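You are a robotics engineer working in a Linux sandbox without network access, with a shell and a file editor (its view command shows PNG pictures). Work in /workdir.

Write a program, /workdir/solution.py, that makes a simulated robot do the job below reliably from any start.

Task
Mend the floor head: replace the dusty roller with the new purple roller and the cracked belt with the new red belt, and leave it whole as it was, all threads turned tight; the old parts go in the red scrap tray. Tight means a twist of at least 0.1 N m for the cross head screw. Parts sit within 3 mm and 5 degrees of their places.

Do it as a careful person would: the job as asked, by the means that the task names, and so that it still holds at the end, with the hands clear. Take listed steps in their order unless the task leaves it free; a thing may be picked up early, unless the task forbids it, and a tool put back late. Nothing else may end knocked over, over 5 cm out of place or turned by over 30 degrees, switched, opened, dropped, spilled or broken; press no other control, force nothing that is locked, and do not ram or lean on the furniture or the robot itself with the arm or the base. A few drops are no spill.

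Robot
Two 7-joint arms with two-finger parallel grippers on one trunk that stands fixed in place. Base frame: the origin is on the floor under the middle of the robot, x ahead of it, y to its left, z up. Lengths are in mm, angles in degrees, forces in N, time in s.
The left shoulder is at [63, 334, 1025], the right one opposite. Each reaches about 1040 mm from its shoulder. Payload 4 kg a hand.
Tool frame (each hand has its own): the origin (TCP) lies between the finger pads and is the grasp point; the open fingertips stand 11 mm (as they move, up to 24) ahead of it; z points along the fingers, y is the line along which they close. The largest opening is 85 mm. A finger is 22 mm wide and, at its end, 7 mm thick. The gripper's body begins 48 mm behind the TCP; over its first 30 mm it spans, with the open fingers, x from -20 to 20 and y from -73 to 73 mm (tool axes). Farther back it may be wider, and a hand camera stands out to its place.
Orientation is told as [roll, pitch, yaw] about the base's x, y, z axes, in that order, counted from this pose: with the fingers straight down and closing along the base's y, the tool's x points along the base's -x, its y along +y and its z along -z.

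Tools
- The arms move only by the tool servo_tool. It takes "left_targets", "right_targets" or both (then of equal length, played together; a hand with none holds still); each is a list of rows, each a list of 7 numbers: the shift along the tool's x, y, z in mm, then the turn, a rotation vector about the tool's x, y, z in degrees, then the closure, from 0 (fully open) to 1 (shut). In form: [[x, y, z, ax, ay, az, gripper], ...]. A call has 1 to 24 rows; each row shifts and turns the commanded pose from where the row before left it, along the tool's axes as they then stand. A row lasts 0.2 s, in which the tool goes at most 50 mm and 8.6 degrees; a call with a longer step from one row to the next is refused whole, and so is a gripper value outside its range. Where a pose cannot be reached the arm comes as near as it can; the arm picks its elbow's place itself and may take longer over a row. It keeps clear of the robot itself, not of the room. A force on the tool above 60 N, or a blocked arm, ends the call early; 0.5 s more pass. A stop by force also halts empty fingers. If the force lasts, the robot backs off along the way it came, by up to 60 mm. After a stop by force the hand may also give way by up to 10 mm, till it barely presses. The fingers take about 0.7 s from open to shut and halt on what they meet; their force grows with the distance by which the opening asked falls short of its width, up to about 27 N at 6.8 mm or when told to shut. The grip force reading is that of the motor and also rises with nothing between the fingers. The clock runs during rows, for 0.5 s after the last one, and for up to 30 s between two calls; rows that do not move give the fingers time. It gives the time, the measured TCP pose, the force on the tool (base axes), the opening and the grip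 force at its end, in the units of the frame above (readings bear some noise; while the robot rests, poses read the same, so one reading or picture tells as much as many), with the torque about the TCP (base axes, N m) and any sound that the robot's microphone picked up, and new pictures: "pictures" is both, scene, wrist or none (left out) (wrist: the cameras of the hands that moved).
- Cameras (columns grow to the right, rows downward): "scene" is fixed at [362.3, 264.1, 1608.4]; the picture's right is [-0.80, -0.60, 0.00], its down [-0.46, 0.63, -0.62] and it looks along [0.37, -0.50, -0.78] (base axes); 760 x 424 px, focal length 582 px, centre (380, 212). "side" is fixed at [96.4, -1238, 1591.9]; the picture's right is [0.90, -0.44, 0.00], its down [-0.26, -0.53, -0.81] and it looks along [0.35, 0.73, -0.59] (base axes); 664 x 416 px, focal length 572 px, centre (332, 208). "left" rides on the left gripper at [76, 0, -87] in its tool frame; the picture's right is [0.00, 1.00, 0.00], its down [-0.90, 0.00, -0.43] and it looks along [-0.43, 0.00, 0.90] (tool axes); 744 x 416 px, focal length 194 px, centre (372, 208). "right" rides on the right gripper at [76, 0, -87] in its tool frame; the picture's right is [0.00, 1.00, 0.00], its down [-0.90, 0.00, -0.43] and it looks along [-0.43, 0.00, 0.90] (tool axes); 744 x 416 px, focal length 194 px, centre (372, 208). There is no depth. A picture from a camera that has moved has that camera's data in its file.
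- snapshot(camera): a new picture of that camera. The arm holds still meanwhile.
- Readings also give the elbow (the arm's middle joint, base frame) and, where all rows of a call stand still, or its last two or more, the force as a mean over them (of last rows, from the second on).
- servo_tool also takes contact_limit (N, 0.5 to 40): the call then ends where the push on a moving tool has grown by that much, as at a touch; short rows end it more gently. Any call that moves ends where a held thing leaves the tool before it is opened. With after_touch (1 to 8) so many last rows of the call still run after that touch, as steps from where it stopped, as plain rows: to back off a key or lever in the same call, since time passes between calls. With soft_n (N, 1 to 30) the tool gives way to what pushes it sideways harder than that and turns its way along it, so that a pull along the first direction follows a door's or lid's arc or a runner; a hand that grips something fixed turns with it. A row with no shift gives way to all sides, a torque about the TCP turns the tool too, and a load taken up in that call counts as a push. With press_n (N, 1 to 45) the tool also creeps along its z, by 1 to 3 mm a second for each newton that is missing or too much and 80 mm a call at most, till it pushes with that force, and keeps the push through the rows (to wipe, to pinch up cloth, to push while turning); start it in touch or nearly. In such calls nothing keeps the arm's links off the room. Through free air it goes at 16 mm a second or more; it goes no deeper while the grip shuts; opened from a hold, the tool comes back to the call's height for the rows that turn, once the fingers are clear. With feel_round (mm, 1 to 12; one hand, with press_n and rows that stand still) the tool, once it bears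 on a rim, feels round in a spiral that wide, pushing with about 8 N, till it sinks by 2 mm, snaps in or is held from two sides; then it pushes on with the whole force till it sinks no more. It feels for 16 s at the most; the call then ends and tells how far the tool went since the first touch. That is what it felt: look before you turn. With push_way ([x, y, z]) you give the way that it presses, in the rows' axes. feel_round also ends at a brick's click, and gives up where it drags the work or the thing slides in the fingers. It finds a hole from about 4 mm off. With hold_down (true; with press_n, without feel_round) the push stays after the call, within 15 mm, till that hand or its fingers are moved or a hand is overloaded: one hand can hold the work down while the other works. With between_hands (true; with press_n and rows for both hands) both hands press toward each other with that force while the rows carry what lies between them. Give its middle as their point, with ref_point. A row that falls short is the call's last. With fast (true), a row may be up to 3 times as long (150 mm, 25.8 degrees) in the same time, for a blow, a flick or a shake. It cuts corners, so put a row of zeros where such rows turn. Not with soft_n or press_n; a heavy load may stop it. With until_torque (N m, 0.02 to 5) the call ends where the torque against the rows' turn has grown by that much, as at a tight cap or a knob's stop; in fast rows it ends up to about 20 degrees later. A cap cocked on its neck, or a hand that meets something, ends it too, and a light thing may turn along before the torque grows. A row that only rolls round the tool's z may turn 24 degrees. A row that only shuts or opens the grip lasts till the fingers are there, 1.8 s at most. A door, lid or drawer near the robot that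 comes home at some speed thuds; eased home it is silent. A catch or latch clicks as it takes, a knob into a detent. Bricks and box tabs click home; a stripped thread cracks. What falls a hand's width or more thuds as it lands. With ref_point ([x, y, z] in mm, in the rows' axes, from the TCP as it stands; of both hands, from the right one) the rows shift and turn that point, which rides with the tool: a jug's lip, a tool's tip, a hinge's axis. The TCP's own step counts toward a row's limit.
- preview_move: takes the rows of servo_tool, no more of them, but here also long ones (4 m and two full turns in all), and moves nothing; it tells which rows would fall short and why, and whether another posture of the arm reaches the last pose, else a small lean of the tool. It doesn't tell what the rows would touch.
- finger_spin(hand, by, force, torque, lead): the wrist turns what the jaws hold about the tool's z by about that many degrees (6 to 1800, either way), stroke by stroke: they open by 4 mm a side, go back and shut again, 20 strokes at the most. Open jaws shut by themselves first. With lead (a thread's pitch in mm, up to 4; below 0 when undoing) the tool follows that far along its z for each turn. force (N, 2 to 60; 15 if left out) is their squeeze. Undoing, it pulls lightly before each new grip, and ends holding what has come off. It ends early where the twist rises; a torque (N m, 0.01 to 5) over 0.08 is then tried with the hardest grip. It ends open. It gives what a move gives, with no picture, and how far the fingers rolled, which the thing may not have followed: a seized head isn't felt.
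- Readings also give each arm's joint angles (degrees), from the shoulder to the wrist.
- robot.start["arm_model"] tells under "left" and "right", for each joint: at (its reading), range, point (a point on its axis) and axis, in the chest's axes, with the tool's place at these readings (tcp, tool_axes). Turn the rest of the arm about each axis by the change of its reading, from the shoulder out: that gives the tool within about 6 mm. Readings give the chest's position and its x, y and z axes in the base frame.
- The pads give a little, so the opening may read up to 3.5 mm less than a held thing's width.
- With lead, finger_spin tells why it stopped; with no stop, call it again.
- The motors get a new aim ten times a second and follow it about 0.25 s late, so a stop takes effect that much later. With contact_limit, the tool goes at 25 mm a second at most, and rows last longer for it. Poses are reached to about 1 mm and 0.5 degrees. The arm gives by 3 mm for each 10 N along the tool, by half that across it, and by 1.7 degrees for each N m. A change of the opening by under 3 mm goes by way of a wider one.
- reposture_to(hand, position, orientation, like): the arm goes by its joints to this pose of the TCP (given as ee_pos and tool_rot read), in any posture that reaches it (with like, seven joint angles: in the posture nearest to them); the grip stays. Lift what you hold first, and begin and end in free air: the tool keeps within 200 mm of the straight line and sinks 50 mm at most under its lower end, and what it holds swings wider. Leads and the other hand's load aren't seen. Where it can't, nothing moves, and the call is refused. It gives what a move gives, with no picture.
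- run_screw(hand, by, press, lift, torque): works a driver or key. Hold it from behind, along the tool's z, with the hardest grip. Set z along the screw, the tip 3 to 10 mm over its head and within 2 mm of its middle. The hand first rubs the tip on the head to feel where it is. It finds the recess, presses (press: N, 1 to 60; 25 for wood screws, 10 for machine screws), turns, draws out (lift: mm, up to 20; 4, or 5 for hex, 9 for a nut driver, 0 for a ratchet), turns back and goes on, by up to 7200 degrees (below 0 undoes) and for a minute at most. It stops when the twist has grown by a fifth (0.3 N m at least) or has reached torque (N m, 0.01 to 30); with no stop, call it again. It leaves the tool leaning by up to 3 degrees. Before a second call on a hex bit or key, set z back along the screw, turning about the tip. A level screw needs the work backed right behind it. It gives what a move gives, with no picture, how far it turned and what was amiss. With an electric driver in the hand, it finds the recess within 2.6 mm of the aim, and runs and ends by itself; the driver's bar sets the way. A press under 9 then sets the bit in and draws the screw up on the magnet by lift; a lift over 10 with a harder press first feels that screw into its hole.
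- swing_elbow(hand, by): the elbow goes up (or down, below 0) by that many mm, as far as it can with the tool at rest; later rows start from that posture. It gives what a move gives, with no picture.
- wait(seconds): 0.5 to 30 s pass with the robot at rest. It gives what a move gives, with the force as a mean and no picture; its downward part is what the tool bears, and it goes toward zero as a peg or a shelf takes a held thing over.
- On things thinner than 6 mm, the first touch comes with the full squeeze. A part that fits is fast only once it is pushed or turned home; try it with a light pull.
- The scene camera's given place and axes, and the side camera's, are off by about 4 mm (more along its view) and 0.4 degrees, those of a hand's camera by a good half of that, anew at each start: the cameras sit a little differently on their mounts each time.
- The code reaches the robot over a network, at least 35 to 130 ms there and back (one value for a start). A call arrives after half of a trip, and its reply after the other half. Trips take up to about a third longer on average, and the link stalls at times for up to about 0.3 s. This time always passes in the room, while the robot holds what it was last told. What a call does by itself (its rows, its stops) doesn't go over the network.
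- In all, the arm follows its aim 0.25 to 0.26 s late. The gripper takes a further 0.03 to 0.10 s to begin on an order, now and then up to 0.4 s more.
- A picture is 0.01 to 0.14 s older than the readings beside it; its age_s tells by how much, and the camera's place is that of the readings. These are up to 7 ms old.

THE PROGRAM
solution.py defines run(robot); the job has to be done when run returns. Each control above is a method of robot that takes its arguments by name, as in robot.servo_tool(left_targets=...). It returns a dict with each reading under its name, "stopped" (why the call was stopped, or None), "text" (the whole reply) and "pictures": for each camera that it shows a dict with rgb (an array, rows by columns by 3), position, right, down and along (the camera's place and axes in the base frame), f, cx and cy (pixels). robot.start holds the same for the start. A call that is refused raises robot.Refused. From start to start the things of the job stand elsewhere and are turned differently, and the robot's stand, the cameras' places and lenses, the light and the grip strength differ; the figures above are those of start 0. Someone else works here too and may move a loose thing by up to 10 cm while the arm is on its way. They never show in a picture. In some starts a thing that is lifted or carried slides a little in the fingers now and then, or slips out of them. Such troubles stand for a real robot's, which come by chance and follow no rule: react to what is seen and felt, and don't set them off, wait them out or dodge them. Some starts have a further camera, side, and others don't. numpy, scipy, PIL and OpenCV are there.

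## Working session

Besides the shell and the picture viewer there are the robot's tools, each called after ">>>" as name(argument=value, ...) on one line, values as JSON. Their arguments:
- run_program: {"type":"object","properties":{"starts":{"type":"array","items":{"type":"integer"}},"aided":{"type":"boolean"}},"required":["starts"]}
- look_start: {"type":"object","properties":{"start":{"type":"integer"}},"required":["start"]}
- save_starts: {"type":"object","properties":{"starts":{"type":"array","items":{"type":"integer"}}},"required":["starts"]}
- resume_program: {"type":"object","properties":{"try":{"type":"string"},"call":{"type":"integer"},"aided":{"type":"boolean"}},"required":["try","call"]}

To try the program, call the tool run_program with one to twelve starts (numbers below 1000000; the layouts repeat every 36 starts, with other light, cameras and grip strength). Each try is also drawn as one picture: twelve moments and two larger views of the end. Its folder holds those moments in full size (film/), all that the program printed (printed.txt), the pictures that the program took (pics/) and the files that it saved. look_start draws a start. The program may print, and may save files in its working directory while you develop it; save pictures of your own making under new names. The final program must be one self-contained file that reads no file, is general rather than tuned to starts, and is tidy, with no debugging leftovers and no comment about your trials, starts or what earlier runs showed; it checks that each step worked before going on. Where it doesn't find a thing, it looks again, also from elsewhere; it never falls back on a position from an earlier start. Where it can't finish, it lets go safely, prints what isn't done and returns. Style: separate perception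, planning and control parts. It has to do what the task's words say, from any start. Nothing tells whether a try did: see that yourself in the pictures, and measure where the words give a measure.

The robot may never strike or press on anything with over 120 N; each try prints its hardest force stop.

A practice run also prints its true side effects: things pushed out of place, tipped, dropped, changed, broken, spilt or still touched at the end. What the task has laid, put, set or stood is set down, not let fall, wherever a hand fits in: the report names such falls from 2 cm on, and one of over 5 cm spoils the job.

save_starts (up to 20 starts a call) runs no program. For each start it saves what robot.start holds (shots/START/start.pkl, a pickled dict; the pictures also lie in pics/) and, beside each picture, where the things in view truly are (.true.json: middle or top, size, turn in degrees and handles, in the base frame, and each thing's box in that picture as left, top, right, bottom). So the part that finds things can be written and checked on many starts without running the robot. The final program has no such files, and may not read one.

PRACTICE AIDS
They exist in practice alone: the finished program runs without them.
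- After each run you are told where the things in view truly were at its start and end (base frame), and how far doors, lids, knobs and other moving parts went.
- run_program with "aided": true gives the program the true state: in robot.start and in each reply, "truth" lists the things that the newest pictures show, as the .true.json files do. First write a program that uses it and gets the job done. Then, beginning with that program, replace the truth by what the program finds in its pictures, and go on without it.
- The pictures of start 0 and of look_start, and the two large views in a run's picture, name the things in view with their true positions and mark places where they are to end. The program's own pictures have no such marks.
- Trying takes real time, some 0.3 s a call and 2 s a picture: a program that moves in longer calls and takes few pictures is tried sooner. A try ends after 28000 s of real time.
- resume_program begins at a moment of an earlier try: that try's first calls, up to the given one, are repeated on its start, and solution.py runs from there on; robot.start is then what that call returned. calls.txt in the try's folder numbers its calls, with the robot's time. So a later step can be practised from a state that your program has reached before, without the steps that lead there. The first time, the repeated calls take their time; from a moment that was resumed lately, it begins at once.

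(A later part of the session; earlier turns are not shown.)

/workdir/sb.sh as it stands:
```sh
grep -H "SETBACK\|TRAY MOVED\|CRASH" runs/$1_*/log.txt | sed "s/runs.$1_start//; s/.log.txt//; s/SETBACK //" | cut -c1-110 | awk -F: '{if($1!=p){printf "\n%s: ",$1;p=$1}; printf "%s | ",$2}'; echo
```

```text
truly, at the end (base frame, mm): purple roller middle [647.0, -253.0, 760.0], turned -90.0 degrees; red belt middle [676.0, -149.0, 760.0], turned -90.0 degrees; yellow belt cover middle [685.0, -146.0, 767.0], turned -90.0 degrees; grey sole plate middle [685.0, -264.0, 786.0], turned -90.0 degrees; cross head screw middle [693.0, -188.0, 781.0], turned -172.0 degrees; dusty roller middle [657.0, -586.0, 742.0], turned -180.0 degrees; cracked belt middle [658.0, -544.0, 737.0], turned -90.0 degrees; scrap top [658.0, -570.0, 724.0], turned -90.0 degrees; blue mailer right front ear middle [477.0, 461.0, 721.0], turned to -0.0 degrees (shut 90.0, open 0.0); blue mailer right wall top middle [560.0, 415.0, 721.0], turned to 0.0 degrees (shut 90.0, open 0.0); blue mailer right inner wall middle [560.0, 381.0, 721.0], turned to 0.0 degrees (shut 90.0, open 0.0); blue mailer right outer wall middle [560.0, 450.0, 721.0], turned to -0.0 degrees (shut 90.0, open 0.0); electric cross screwdriver middle [829.0, -459.0, 879.0], turned -90.0 degrees; red scrap tray middle [658.0, -570.0, 732.0], turned -90.0 degrees; yellow bristle strip middle [610.0, -725.0, 785.0], turned -90.0 degrees; blue mailer front wall middle [475.0, 580.0, 721.0], turned to 0.0 degrees (shut 90.0, open 0.0)
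truly, parts that move: way bar (green end pushed in: it drives in; red: o slides from -5 (shut) to 5 (open) mm: -5 at the start, -5 to 5 on the way, 5 at the end; electric cross screwdriver shaft turns from 0 (shut) to 360 (open) degrees: 0 at the start, 0 to 11412.3 on the way, 4415.8 at the end; blue mailer right front ear turns from 90 (shut) to 0 (open) degrees: -0 at the start, -0 to -0 on the way, -0 at the end; blue mailer right wall top turns from 90 (shut) to 0 (open) degrees: 0 at the start, 0 to 0 on the way, 0 at the end; blue mailer right inner wall turns from 90 (shut) to 0 (open) degrees: 0 at the start, 0 to 0 on the way, 0 at the end; blue mailer right outer wall turns from 90 (shut) to 0 (open) degrees: -0 at the start, -0 to -0 on the way, -0 at the end; blue mailer front wall turns from 90 (shut) to 0 (open) degrees: 0 at the start, 0 to 0 on the way, 0 at the end; blue mailer right back ear turns from 90 (shut) to 0 (open) degrees: 0 at the start, 0 to 0 on the way, 0 at the end
ok 0

start 106: the program ran to its end; ended at 934 s after 489 calls; force stops 0; side effects: none; picture: runs/078_start106/film.png
truly, at the start (base frame, mm): purple roller middle [552.0, -298.0, 743.0], turned -90.0 degrees; red belt middle [566.0, -533.0, 724.0], turned 171.0 degrees; yellow belt cover middle [685.0, -196.0, 767.0], turned -90.0 degrees; grey sole plate middle [685.0, -313.0, 786.0], turned -90.0 degrees; cross head screw middle [693.0, -238.0, 781.0], turned -90.0 degrees; cross head screw middle [741.0, -255.0, 781.0], turned -90.0 degrees; dusty roller middle [647.0, -303.0, 760.0], turned -90.0 degrees; scrap top [658.0, -620.0, 724.0], turned -90.0 degrees; yellow bristle strip middle [610.0, -775.0, 785.0], turned -90.0 degrees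; green bristle strip middle [660.0, -775.0, 785.0], turned -90.0 degrees; red scrap tray middle [658.0, -620.0, 732.0], turned -90.0 degrees; green bristle strip middle [710.0, -775.0, 785.0], turned -90.0 degrees; electric cross screwdriver middle [829.0, -510.0, 879.0], turned -90.0 degrees
truly, at the end (base frame, mm): purple roller middle [647.0, -304.0, 760.0], turned -90.0 degrees; red belt middle [675.0, -199.0, 760.0], turned -89.0 degrees; yellow belt cover middle [685.0, -196.0, 767.0], turned -90.0 degrees; grey sole plate middle [685.0, -314.0, 786.0], turned -90.0 degrees; cross head screw middle [693.0, -238.0, 781.0], turned -6.0 degrees; cross head screw middle [741.0, -255.0, 781.0], turned -162.0 degrees; dusty roller middle [659.0, -636.0, 743.0], turned 0.0 degrees; cracked belt middle [658.0, -594.0, 737.0], turned -90.0 degrees; scrap top [658.0, -620.0, 724.0], turned -90.0 degrees; blue mailer right front ear middle [477.0, 411.0, 721.0], turned to -0.0 degrees (shut 90.0, open 0.0); blue mailer right outer wall middle [560.0, 400.0, 721.0], turned to -0.0 degrees (shut 90.0, open 0.0); blue mailer right wall top middle [560.0, 365.0, 721.0], turned to 0.0 degrees (shut 90.0, open 0.0); blue mailer right inner wall middle [560.0, 331.0, 721.0], turned to 0.0 degrees (shut 90.0, open 0.0); blue mailer front wall middle [475.0, 530.0, 721.0], turned to 0.0 degrees (shut 90.0, open 0.0); electric cross screwdriver middle [828.0, -509.0, 879.0], turned -90.0 degrees; blue mailer middle [560.0, 530.0, 721.0], turned -90.0 degrees
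truly, parts that move: blue mailer right front ear turns from 90 (shut) to 0 (open) degrees: -0 at the start, -0 to -0 on the way, -0 at the end; blue mailer right outer wall turns from 90 (shut) to 0 (open) degrees: -0 at the start, -0 to -0 on the way, -0 at the end; blue mailer right wall top turns from 90 (shut) to 0 (open) degrees: 0 at the start, 0 to 0 on the way, 0 at the end; blue mailer front wall turns from 90 (shut) to 0 (open) degrees: 0 at the start, 0 to 0 on the way, 0 at the end; blue mailer right inner wall turns from 90 (shut) to 0 (open) degrees: 0 at the start, 0 to 0 on the way, 0 at the end; blue mailer right back ear turns from 90 (shut) to 0 (open) degrees: 0 at the start, 0 to 0 on the way, 0 at the end; way bar (green end pushed in: it drives in; red: o slides from -5 (shut) to 5 (open) mm: -5 at the start, -5 to 5 on the way, 5 at the end; electric cross screwdriver shaft turns from 0 (shut) to 360 (open) degrees: 0 at the start, 0 to 10771.8 on the way, 3286 at the end
ok 0

start 107: the program ran to its end; ended at 807 s after 424 calls; force stops 0; side effects: none; picture: runs/078_start107/film.png
truly, at the start (base frame, mm): purple roller middle [552.0, -248.0, 743.0], turned -90.0 degrees; red belt middle [584.0, -435.0, 741.0], turned -90.0 degrees; yellow belt cover middle [685.0, -146.0, 767.0], turned -90.0 degrees; grey sole plate middle [685.0, -263.0, 786.0], turned -90.0 degrees; cross head screw middle [693.0, -188.0, 781.0], turned -90.0 degrees; cross head screw middle [741.0, -205.0, 781.0], turned -90.0 degrees; dusty roller middle [647.0, -253.0, 760.0], turned -90.0 degrees; scrap top [658.0, -570.0, 724.0], turned -90.0 degrees; yellow bristle strip middle [610.0, -725.0, 785.0], turned -90.0 degrees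; red scrap tray middle [658.0, -570.0, 732.0], turned -90.0 degrees
truly, at the end (base frame, mm): purple roller middle [647.0, -254.0, 760.0], turned -90.0 degrees; red belt middle [676.0, -149.0, 760.0], turned -90.0 degrees; yellow belt cover middle [685.0, -146.0, 767.0], turned -90.0 degrees; grey sole plate middle [685.0, -263.0, 786.0], turned -90.0 degrees; cross head screw middle [693.0, -188.0, 781.0], turned -144.0 degrees; cross head screw middle [741.0, -205.0, 781.0], turned 111.0 degrees; dusty roller middle [657.0, -592.0, 742.0], turned -1.0 degrees; cracked belt middle [658.0, -544.0, 737.0], turned -90.0 degrees; scrap top [658.0, -570.0, 724.0], turned -90.0 degrees; blue mailer right front ear middle [477.0, 461.0, 721.0], turned to -0.0 degrees (shut 90.0, open 0.0); blue mailer right wall top middle [560.0, 415.0, 721.0], turned to 0.0 degrees (shut 90.0, open 0.0); blue mailer right inner wall middle [560.0, 381.0, 721.0], turned to 0.0 degrees (shut 90.0, open 0.0); blue mailer right outer wall middle [560.0, 450.0, 721.0], turned to -0.0 degrees (shut 90.0, open 0.0); electric cross screwdriver middle [830.0, -459.0, 879.0], turned -90.0 degrees; red scrap tray middle [658.0, -570.0, 732.0], turned -90.0 degrees; blue mailer front wall middle [475.0, 580.0, 721.0], turned to 0.0 degrees (shut 90.0, open 0.0)
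truly, parts that move: blue mailer right front ear turns from 90 (shut) to 0 (open) degrees: -0 at the start, -0 to -0 on the way, -0 at the end; blue mailer right wall top turns from 90 (shut) to 0 (open) degrees: 0 at the start, 0 to 0 on the way, 0 at the end; blue mailer right inner wall turns from 90 (shut) to 0 (open) degrees: 0 at the start, 0 to 0 on the way, 0 at the end; blue mailer right outer wall turns from 90 (shut) to 0 (open) degrees: -0 at the start, -0 to -0 on the way, -0 at the end; blue mailer front wall turns from 90 (shut) to 0 (open) degrees: 0 at the start, 0 to 0 on the way, 0 at the end; blue mailer right back ear turns from 90 (shut) to 0 (open) degrees: 0 at the start, 0 to 0 on the way, 0 at the end; way bar (green end pushed in: it drives in; red: o slides from -5 (shut) to 5 (open) mm: -5 at the start, -5 to 5 on the way, 5 at the end; electric cross screwdriver shaft turns from 0 (shut) to 360 (open) degrees: 0 at the start, 0 to 11910.4 on the way, 4851.3 at the end
ok 0

start 115: the program ran to its end; ended at 885 s after 458 calls; force stops 0; side effects: none; picture: runs/078_start115/film.png
truly, at the start (base frame, mm): purple roller middle [552.0, -248.0, 743.0], turned -90.0 degrees; red belt middle [500.0, -442.0, 724.0], turned 11.0 degrees; yellow belt cover middle [685.0, -146.0, 767.0], turned -90.0 degrees; grey sole plate middle [685.0, -263.0, 786.0], turned -90.0 degrees; cross head screw middle [693.0, -188.0, 781.0], turned -90.0 degrees; cross head screw middle [741.0, -205.0, 781.0], turned -90.0 degrees; dusty roller middle [647.0, -253.0, 760.0], turned -90.0 degrees; scrap top [658.0, -570.0, 724.0], turned -90.0 degrees; red scrap tray middle [658.0, -570.0, 732.0], turned -90.0 degrees; electric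 cross screwdriver middle [829.0, -460.0, 879.0], turned -90.0 degrees; way bar (green end pushed in: it drives in; red: o middle [834.0, -460.0, 828.0], slid to -5.0 (shut -5.0, open 5.0); yellow bristle strip middle [610.0, -725.0, 785.0], turned -90.0 degrees; electric cross screwdriver shaft middle [828.0, -460.0, 775.0], turned to 0.0 degrees (shut 0.0, open 360.0); green bristle strip middle [660.0, -725.0, 785.0], turned -90.0 degrees; green bristle strip middle [710.0, -725.0, 785.0], turned -90.0 degrees
truly, at the end (base frame, mm): purple roller middle [647.0, -254.0, 760.0], turned -90.0 degrees; red belt middle [675.0, -149.0, 760.0], turned -90.0 degrees; yellow belt cover middle [685.0, -146.0, 767.0], turned -90.0 degrees; grey sole plate middle [685.0, -264.0, 786.0], turned -90.0 degrees; cross head screw middle [693.0, -188.0, 781.0], turned 91.0 degrees; cross head screw middle [741.0, -205.0, 781.0], turned 161.0 degrees; dusty roller middle [656.0, -584.0, 742.0], turned 0.0 degrees; cracked belt middle [659.0, -544.0, 737.0], turned -90.0 degrees; scrap top [658.0, -571.0, 724.0], turned -90.0 degrees; blue mailer right front ear middle [477.0, 461.0, 721.0], turned to -0.0 degrees (shut 90.0, open 0.0); blue mailer right wall top middle [560.0, 415.0, 721.0], turned to 0.0 degrees (shut 90.0, open 0.0); blue mailer right inner wall middle [560.0, 381.0, 721.0], turned to 0.0 degrees (shut 90.0, open 0.0); blue mailer right outer wall middle [560.0, 450.0, 721.0], turned to -0.0 degrees (shut 90.0, open 0.0); electric cross screwdriver middle [829.0, -460.0, 879.0], turned -90.0 degrees; red scrap tray middle [658.0, -571.0, 732.0], turned -90.0 degrees; blue mailer front wall middle [475.0, 580.0, 721.0], turned to 0.0 degrees (shut 90.0, open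 0.0)
truly, parts that move: way bar (green end pushed in: it drives in; red: o slides from -5 (shut) to 5 (open) mm: -5 at the start, -5 to 5 on the way, 5 at the end; electric cross screwdriver shaft turns from 0 (shut) to 360 (open) degrees: 0 at the start, 0 to 12013.2 on the way, 4875.8 at the end; blue mailer right front ear turns from 90 (shut) to 0 (open) degrees: -0 at the start, -0 to -0 on the way, -0 at the end; blue mailer right wall top turns from 90 (shut) to 0 (open) degrees: 0 at the start, 0 to 0 on the way, 0 at the end; blue mailer right inner wall turns from 90 (shut) to 0 (open) degrees: 0 at the start, 0 to 0 on the way, 0 at the end; blue mailer right outer wall turns from 90 (shut) to 0 (open) degrees: -0 at the start, -0 to -0 on the way, -0 at the end; blue mailer front wall turns from 90 (shut) to 0 (open) degrees: 0 at the start, 0 to 0 on the way, 0 at the end
ok 0

start 116: the program ran to its end; ended at 893 s after 467 calls; force stops 0; side effects: none; picture: runs/078_start116/film.png
truly, at the start (base frame, mm): purple roller middle [552.0, -248.0, 743.0], turned -90.0 degrees; red belt middle [499.0, -424.0, 724.0], turned -29.0 degrees; yellow belt cover middle [685.0, -146.0, 767.0], turned -90.0 degrees; grey sole plate middle [685.0, -263.0, 786.0], turned -90.0 degrees; dusty roller middle [647.0, -253.0, 760.0], turned -90.0 degrees; scrap top [658.0, -570.0, 724.0], turned -90.0 degrees; electric cross screwdriver middle [829.0, -460.0, 879.0], turned -90.0 degrees; address label middle [713.0, 250.0, 795.0], turned -90.0 degrees; red scrap tray middle [658.0, -570.0, 732.0], turned -90.0 degrees; way bar (green end pushed in: it drives in; red: o middle [834.0, -460.0, 828.0], slid to -5.0 (shut -5.0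, open 5.0); yellow bristle strip middle [610.0, -725.0, 785.0], turned -90.0 degrees; electric cross screwdriver shaft middle [828.0, -460.0, 775.0], turned to 0.0 degrees (shut 0.0, open 360.0); label feeder middle [761.0, 250.0, 757.0], turned -90.0 degrees
truly, at the end (base frame, mm): purple roller middle [647.0, -254.0, 760.0], turned -90.0 degrees; red belt middle [676.0, -148.0, 760.0], turned -91.0 degrees; yellow belt cover middle [685.0, -146.0, 767.0], turned -90.0 degrees; grey sole plate middle [685.0, -263.0, 786.0], turned -90.0 degrees; cross head screw middle [693.0, -188.0, 781.0], turned -18.0 degrees; dusty roller middle [657.0, -586.0, 742.0], turned 180.0 degrees; cracked belt middle [657.0, -544.0, 737.0], turned -89.0 degrees; scrap top [658.0, -570.0, 724.0], turned -90.0 degrees; blue mailer right front ear middle [477.0, 461.0, 721.0], turned to -0.0 degrees (shut 90.0, open 0.0); blue mailer right wall top middle [560.0, 415.0, 721.0], turned to 0.0 degrees (shut 90.0, open 0.0); blue mailer right inner wall middle [560.0, 381.0, 721.0], turned to 0.0 degrees (shut 90.0, open 0.0); blue mailer right outer wall middle [560.0, 450.0, 721.0], turned to -0.0 degrees (shut 90.0, open 0.0); electric cross screwdriver middle [830.0, -459.0, 879.0], turned -89.0 degrees; red scrap tray middle [658.0, -570.0, 732.0], turned -90.0 degrees; yellow bristle strip middle [610.0, -725.0, 785.0], turned -90.0 degrees; blue mailer front wall middle [475.0, 580.0, 721.0], turned to 0.0 degrees (shut 90.0, open 0.0)
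truly, parts that move: way bar (green end pushed in: it drives in; red: o slides from -5 (shut) to 5 (open) mm: -5 at the start, -5 to 5 on the way, 5 at the end; electric cross screwdriver shaft turns from 0 (shut) to 360 (open) degrees: 0 at the start, 0 to 11380.8 on the way, 3080.5 at the end; blue mailer right front ear turns from 90 (shut) to 0 (open) degrees: -0 at the start, -0 to -0 on the way, -0 at the end; blue mailer right wall top turns from 90 (shut) to 0 (open) degrees: 0 at the start, 0 to 0 on the way, 0 at the end; blue mailer right inner wall turns from 90 (shut) to 0 (open) degrees: 0 at the start, 0 to 0 on the way, 0 at the end; blue mailer right outer wall turns from 90 (shut) to 0 (open) degrees: -0 at the start, -0 to -0 on the way, -0 at the end; blue mailer front wall turns from 90 (shut) to 0 (open) degrees: 0 at the start, 0 to 0 on the way, 0 at the end; blue mailer right back ear turns from 90 (shut) to 0 (open) degrees: 0 at the start, 0 to 0 on the way, 0 at the end
ok 0

start 118: the program ran to its end; ended at 820 s after 434 calls; force stops 0; side effects: none; picture: runs/078_start118/film.png
truly, at the start (base frame, mm): purple roller middle [674.0, -68.0, 738.0], turned 6.0 degrees; red belt middle [584.0, -435.0, 741.0], turned -90.0 degrees; yellow belt cover middle [685.0, -146.0, 767.0], turned -90.0 degrees; grey sole plate middle [685.0, -263.0, 786.0], turned -90.0 degrees; dusty roller middle [647.0, -253.0, 760.0], turned -90.0 degrees; scrap top [658.0, -570.0, 724.0], turned -90.0 degrees; yellow bristle strip middle [610.0, -725.0, 785.0], turned -90.0 degrees; electric cross screwdriver middle [829.0, -460.0, 879.0], turned -90.0 degrees; red scrap tray middle [658.0, -570.0, 732.0], turned -90.0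 degrees; green bristle strip middle [660.0, -725.0, 785.0], turned -90.0 degrees
truly, at the end (base frame, mm): purple roller middle [647.0, -254.0, 760.0], turned -90.0 degrees; red belt middle [675.0, -149.0, 760.0], turned -90.0 degrees; yellow belt cover middle [685.0, -146.0, 767.0], turned -90.0 degrees; grey sole plate middle [685.0, -263.0, 786.0], turned -90.0 degrees; cross head screw middle [693.0, -188.0, 781.0], turned -83.0 degrees; dusty roller middle [657.0, -584.0, 742.0], turned 0.0 degrees; cracked belt middle [659.0, -544.0, 737.0], turned -90.0 degrees; scrap top [658.0, -570.0, 724.0], turned -90.0 degrees; blue mailer right front ear middle [477.0, 461.0, 721.0], turned to -0.0 degrees (shut 90.0, open 0.0); blue mailer right wall top middle [560.0, 415.0, 721.0], turned to 0.0 degrees (shut 90.0, open 0.0); blue mailer right inner wall middle [560.0, 381.0, 721.0], turned to 0.0 degrees (shut 90.0, open 0.0); blue mailer right outer wall middle [560.0, 450.0, 721.0], turned to -0.0 degrees (shut 90.0, open 0.0); electric cross screwdriver middle [830.0, -459.0, 879.0], turned -90.0 degrees; red scrap tray middle [658.0, -570.0, 732.0], turned -90.0 degrees; blue mailer front wall middle [475.0, 580.0, 721.0], turned to 0.0 degrees (shut 90.0, open 0.0); yellow bristle strip middle [610.0, -725.0, 785.0], turned -90.0 degrees
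truly, parts that move: blue mailer right front ear turns from 90 (shut) to 0 (open) degrees: -0 at the start, -0 to -0 on the way, -0 at the end; blue mailer right wall top turns from 90 (shut) to 0 (open) degrees: 0 at the start, 0 to 0 on the way, 0 at the end; blue mailer right inner wall turns from 90 (shut) to 0 (open) degrees: 0 at the start, 0 to 0 on the way, 0 at the end; blue mailer right outer wall turns from 90 (shut) to 0 (open) degrees: -0 at the start, -0 to -0 on the way, -0 at the end; blue mailer front wall turns from 90 (shut) to 0 (open) degrees: 0 at the start, 0 to 0 on the way, 0 at the end; blue mailer right back ear turns from 90 (shut) to 0 (open) degrees: 0 at the start, 0 to 0 on the way, 0 at the end; electric cross screwdriver shaft turns from 0 (shut) to 360 (open) degrees: 0 at the start, 0 to 11527.6 on the way, 4504.9 at the end; way bar (green end pushed in: it drives in; red: o slides from -5 (shut) to 5 (open) mm: -5 at the start, -5 to 5 on the way, 5 at the end
ok 0

start 123: the program ran to its end; ended at 939 s after 468 calls; force stops 0; side effects: none; picture: runs/078_start123/film.png
truly, at the start (base frame, mm): purple roller middle [717.0, -46.0, 738.0], turned -3.0 degrees; red belt middle [582.0, -404.0, 724.0], turned -30.0 degrees; yellow belt cover middle [685.0, -146.0, 767.0], turned -90.0 degrees; grey sole plate middle [685.0, -263.0, 786.0], turned -90.0 degrees; dusty roller middle [647.0, -253.0, 760.0], turned -90.0 degrees; scrap top [658.0, -570.0, 724.0], turned -90.0 degrees; electric cross screwdriver middle [829.0, -460.0, 879.0], turned -90.0 degrees; red scrap tray middle [658.0, -570.0, 732.0], turned -90.0 degrees; yellow bristle strip middle [610.0, -725.0, 785.0], turned -90.0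 degrees
truly, at the end (base frame, mm): purple roller middle [647.0, -253.0, 760.0], turned -90.0 degrees; red belt middle [676.0, -149.0, 760.0], turned -89.0 degrees; yellow belt cover middle [685.0, -146.0, 767.0], turned -90.0 degrees; grey sole plate middle [685.0, -263.0, 786.0], turned -90.0 degrees; cross head screw middle [693.0, -188.0, 781.0], turned 14.0 degrees; dusty roller middle [658.0, -588.0, 743.0], turned 0.0 degrees; cracked belt middle [662.0, -546.0, 737.0], turned -90.0 degrees; scrap top [659.0, -573.0, 724.0], turned -90.0 degrees; blue mailer right front ear middle [476.0, 461.0, 721.0], turned to -0.0 degrees (shut 90.0, open 0.0); blue mailer right wall top middle [560.0, 415.0, 721.0], turned to 0.0 degrees (shut 90.0, open 0.0); blue mailer right inner wall middle [560.0, 381.0, 721.0], turned to 0.0 degrees (shut 90.0, open 0.0); blue mailer right outer wall middle [560.0, 450.0, 721.0], turned to -0.0 degrees (shut 90.0, open 0.0); electric cross screwdriver middle [829.0, -461.0, 879.0], turned -90.0 degrees; blue mailer front wall middle [475.0, 580.0, 721.0], turned to 0.0 degrees (shut 90.0, open 0.0); red scrap tray middle [659.0, -573.0, 732.0], turned -90.0 degrees; yellow bristle strip middle [610.0, -725.0, 785.0], turned -90.0 degrees
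truly, parts that move: blue mailer right front ear turns from 90 (shut) to 0 (open) degrees: -0 at the start, -0 to -0 on the way, -0 at the end; blue mailer right wall top turns from 90 (shut) to 0 (open) degrees: 0 at the start, 0 to 0 on the way, 0 at the end; blue mailer right inner wall turns from 90 (shut) to 0 (open) degrees: 0 at the start, 0 to 0 on the way, 0 at the end; blue mailer right outer wall turns from 90 (shut) to 0 (open) degrees: -0 at the start, -0 to -0 on the way, -0 at the end; blue mailer front wall turns from 90 (shut) to 0 (open) degrees: 0 at the start, 0 to 0 on the way, 0 at the end; blue mailer right back ear turns from 90 (shut) to 0 (open) degrees: 0 at the start, 0 to 0 on the way, 0 at the end; way bar (green end pushed in: it drives in; red: o slides from -5 (shut) to 5 (open) mm: -5 at the start, -5 to 5 on the way, 5 at the end; electric cross screwdriver shaft turns from 0 (shut) to 360 (open) degrees: 0 at the start, 0 to 11592 on the way, 4422.9 at the end
ok 0

start 160: the program ran to its end; ended at 1028 s after 506 calls; force stops 0; side effects: none; picture: runs/078_start160/film.png
truly, at the start (base frame, mm): purple roller middle [552.0, -248.0, 743.0], turned -90.0 degrees; red belt middle [827.0, -327.0, 724.0], turned 52.0 degrees; yellow belt cover middle [685.0, -146.0, 767.0], turned -90.0 degrees; grey sole plate middle [685.0, -263.0, 786.0], turned -90.0 degrees; dusty roller middle [647.0, -253.0, 760.0], turned -90.0 degrees; scrap top [658.0, -570.0, 724.0], turned -90.0 degrees; address label middle [713.0, 250.0, 795.0], turned -90.0 degrees; label feeder middle [761.0, 250.0, 757.0], turned -90.0 degrees; blue mailer right inner wall middle [560.0, 381.0, 721.0], turned to 0.0 degrees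 (shut 90.0, open 0.0); yellow bristle strip middle [610.0, -725.0, 785.0], turned -90.0 degrees; red scrap tray middle [658.0, -570.0, 732.0], turned -90.0 degrees
truly, at the end (base frame, mm): purple roller middle [647.0, -253.0, 760.0], turned -90.0 degrees; red belt middle [676.0, -149.0, 760.0], turned -90.0 degrees; yellow belt cover middle [685.0, -146.0, 767.0], turned -90.0 degrees; grey sole plate middle [685.0, -263.0, 786.0], turned -90.0 degrees; cross head screw middle [693.0, -188.0, 781.0], turned 162.0 degrees; dusty roller middle [663.0, -582.0, 743.0], turned 1.0 degrees; cracked belt middle [658.0, -546.0, 737.0], turned -89.0 degrees; scrap top [659.0, -570.0, 724.0], turned -90.0 degrees; blue mailer right front ear middle [476.0, 461.0, 721.0], turned to -0.0 degrees (shut 90.0, open 0.0); blue mailer right wall top middle [560.0, 415.0, 721.0], turned to 0.0 degrees (shut 90.0, open 0.0); blue mailer right inner wall middle [560.0, 381.0, 721.0], turned to 0.0 degrees (shut 90.0, open 0.0); blue mailer right outer wall middle [560.0, 450.0, 721.0], turned to -0.0 degrees (shut 90.0, open 0.0); electric cross screwdriver middle [828.0, -462.0, 879.0], turned -90.0 degrees; red scrap tray middle [659.0, -570.0, 732.0], turned -90.0 degrees; yellow bristle strip middle [610.0, -725.0, 785.0], turned -90.0 degrees; blue mailer front wall middle [475.0, 580.0, 721.0], turned to 0.0 degrees (shut 90.0, open 0.0)
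truly, parts that move: blue mailer right inner wall turns from 90 (shut) to 0 (open) degrees: 0 at the start, 0 to 0 on the way, 0 at the end; blue mailer right front ear turns from 90 (shut) to 0 (open) degrees: -0 at the start, -0 to -0 on the way, -0 at the end; blue mailer right wall top turns from 90 (shut) to 0 (open) degrees: 0 at the start, 0 to 0 on the way, 0 at the end; blue mailer right outer wall turns from 90 (shut) to 0 (open) degrees: -0 at the start, -0 to -0 on the way, -0 at the end; blue mailer front wall turns from 90 (shut) to 0 (open) degrees: 0 at the start, 0 to 0 on the way, 0 at the end; blue mailer right back ear turns from 90 (shut) to 0 (open) degrees: 0 at the start, 0 to 0 on the way, 0 at the end; blue mailer back wall turns from 90 (shut) to 0 (open) degrees: -0 at the start, -0 to -0 on the way, -0 at the end; way bar (green end pushed in: it drives in; red: o slides from -5 (shut) to 5 (open) mm: -5 at the start, -5 to 5 on the way, 5 at the end
ok 0

start 163: the program ran to its end; ended at 946 s after 482 calls; force stops 0; side effects: none; picture: runs/078_start163/film.png
truly, at the start (base frame, mm): purple roller middle [552.0, -248.0, 743.0], turned -90.0 degrees; red belt middle [841.0, -357.0, 724.0], turned 41.0 degrees; yellow belt cover middle [685.0, -146.0, 767.0], turned -90.0 degrees; grey sole plate middle [685.0, -263.0, 786.0], turned -90.0 degrees; cross head screw middle [693.0, -188.0, 781.0], turned -90.0 degrees; cross head screw middle [741.0, -205.0, 781.0], turned -90.0 degrees; dusty roller middle [647.0, -253.0, 760.0], turned -90.0 degrees; scrap top [658.0, -570.0, 724.0], turned -90.0 degrees; yellow bristle strip middle [610.0, -725.0, 785.0], turned -90.0 degrees
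truly, at the end (base frame, mm): purple roller middle [647.0, -253.0, 760.0], turned -90.0 degrees; red belt middle [676.0, -149.0, 760.0], turned -90.0 degrees; yellow belt cover middle [685.0, -146.0, 767.0], turned -90.0 degrees; grey sole plate middle [685.0, -263.0, 786.0], turned -90.0 degrees; cross head screw middle [693.0, -188.0, 781.0], turned 27.0 degrees; dusty roller middle [660.0, -585.0, 742.0], turned 180.0 degrees; cracked belt middle [659.0, -544.0, 737.0], turned -90.0 degrees; scrap top [658.0, -571.0, 724.0], turned -90.0 degrees; blue mailer right front ear middle [477.0, 461.0, 721.0], turned to -0.0 degrees (shut 90.0, open 0.0); blue mailer right wall top middle [560.0, 415.0, 721.0], turned to 0.0 degrees (shut 90.0, open 0.0); blue mailer right inner wall middle [560.0, 381.0, 721.0], turned to 0.0 degrees (shut 90.0, open 0.0); blue mailer right outer wall middle [560.0, 450.0, 721.0], turned to -0.0 degrees (shut 90.0, open 0.0); electric cross screwdriver middle [830.0, -463.0, 879.0], turned -90.0 degrees; red scrap tray middle [658.0, -571.0, 732.0], turned -90.0 degrees; yellow bristle strip middle [610.0, -725.0, 785.0], turned -90.0 degrees; blue mailer front wall middle [475.0, 580.0, 721.0], turned to 0.0 degrees (shut 90.0, open 0.0)
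truly, parts that move: blue mailer right front ear turns from 90 (shut) to 0 (open) degrees: -0 at the start, -0 to -0 on the way, -0 at the end; blue mailer right wall top turns from 90 (shut) to 0 (open) degrees: 0 at the start, 0 to 0 on the way, 0 at the end; blue mailer right inner wall turns from 90 (shut) to 0 (open) degrees: 0 at the start, 0 to 0 on the way, 0 at the end; blue mailer right outer wall turns from 90 (shut) to 0 (open) degrees: -0 at the start, -0 to -0 on the way, -0 at the end; blue mailer front wall turns from 90 (shut) to 0 (open) degrees: 0 at the start, 0 to 0 on the way, 0 at the end; blue mailer right back ear turns from 90 (shut) to 0 (open) degrees: 0 at the start, 0 to 0 on the way, 0 at the end; way bar (green end pushed in: it drives in; red: o slides from -5 (shut) to 5 (open) mm: -5 at the start, -5 to 5 on the way, 5 at the end; electric cross screwdriver shaft turns from 0 (shut) to 360 (open) degrees: 0 at the start, 0 to 11333.6 on the way, 4298.6 at the end
ok 0
```

```bash
cd /workdir; ./sb.sh 078
```

```text
104: the belt cover slipped out of the fingers | the screwdriver does not go into its stand | 
```

```bash
cd /workdir && grep "^sink\|TIP" runs/078_start104/log.txt | head -40; wc -l src/*; cat final.py
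```

```text
TIP [ 621.5 -144.3  798.4] [0.  0.8 0.1] | T 
TIP [ 621.7 -147.6  800.2] [0.  0.8 0.2] | T 
TIP [ 622.6 -144.9  798.7] [ 0.1  0.6 -0.1] | T 
TIP [ 620.9 -147.1  803. ] [-0.1  0.6 -0.1] | T 
TIP [ 622.1 -146.2  802.7] [0.  0.3 0.1] | T 
sink [50.  44.3 -1. ]
TIP [ 627.4 -145.4  798.5] [ 0.2 -1.8  0. ] | T 
TIP [ 628.8 -150.4  796.3] [-0.2 -2.3 -0.2] | T 
TIP [ 618.9 -146.8  802.3] [ 0.1  1.5 -0.1] | T 
TIP [ 619.  -146.2  801.6] [0.1 0.9 0.3] | T 
TIP [ 619.1 -146.3  802. ] [-0.3  0.8  0.2] | T 
TIP [ 624.4 -145.   799.7] [ 0.4 -0.   0.3] | T 
sink [50. 53.]
TIP [ 622.9 -146.8  802.7] [0.2 0.  0.2] | T 
sink [50.  53.3]
TIP [ 619.6 -145.4  801.5] [0.2 0.2 0.2] | T 
sink [50.  53.2]
TIP [ 621.1 -145.6  798.8] [0.1 0.  0.2] | T 
sink [50.  57.7]
TIP [ 623.4 -146.   800.9] [ 0.2 -0.1  0.2] | T 
sink [50.  53.3]
TIP [ 622.1 -145.1  799.6] [0.2 0.2 0.1] | T 
sink [50.  53.8]
TIP [ 623.3 -145.5  799.7] [0.2 0.2 0.2] | T 
sink [50.  68.6]
TIP [ 627.1 -145.   796.8] [ 0.1 -2.4  0.1] | T 
sink [50.  63.2]
TIP [ 620.5 -148.1  802.6] [0.2 0.4 0.3] | T 
sink [50.  63.4]
TIP [ 624.8 -146.3  799.7] [ 0.4 -1.1  0.2] | T 
sink [50.  53.6]
TIP [ 621.2 -146.1  801.4] [0.3 0.3 0.3] | T 
sink [50.  45.9 -0.3]
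   91 src/a_head.py
  151 src/b_shapes.py
  365 src/c_perception.py
  337 src/d_planning.py
  177 src/e_control.py
  833 src/f_job.py
   83 src/x_dev.py
 2037 total
import re
from dv import src
s=''.join(l for l in src(*'abcdef').splitlines(True) if not re.match(r'\s*note\(',l))
open('solution.py','w').write(s.rstrip('\n')+'\n'); compile(s,'s','exec')
```

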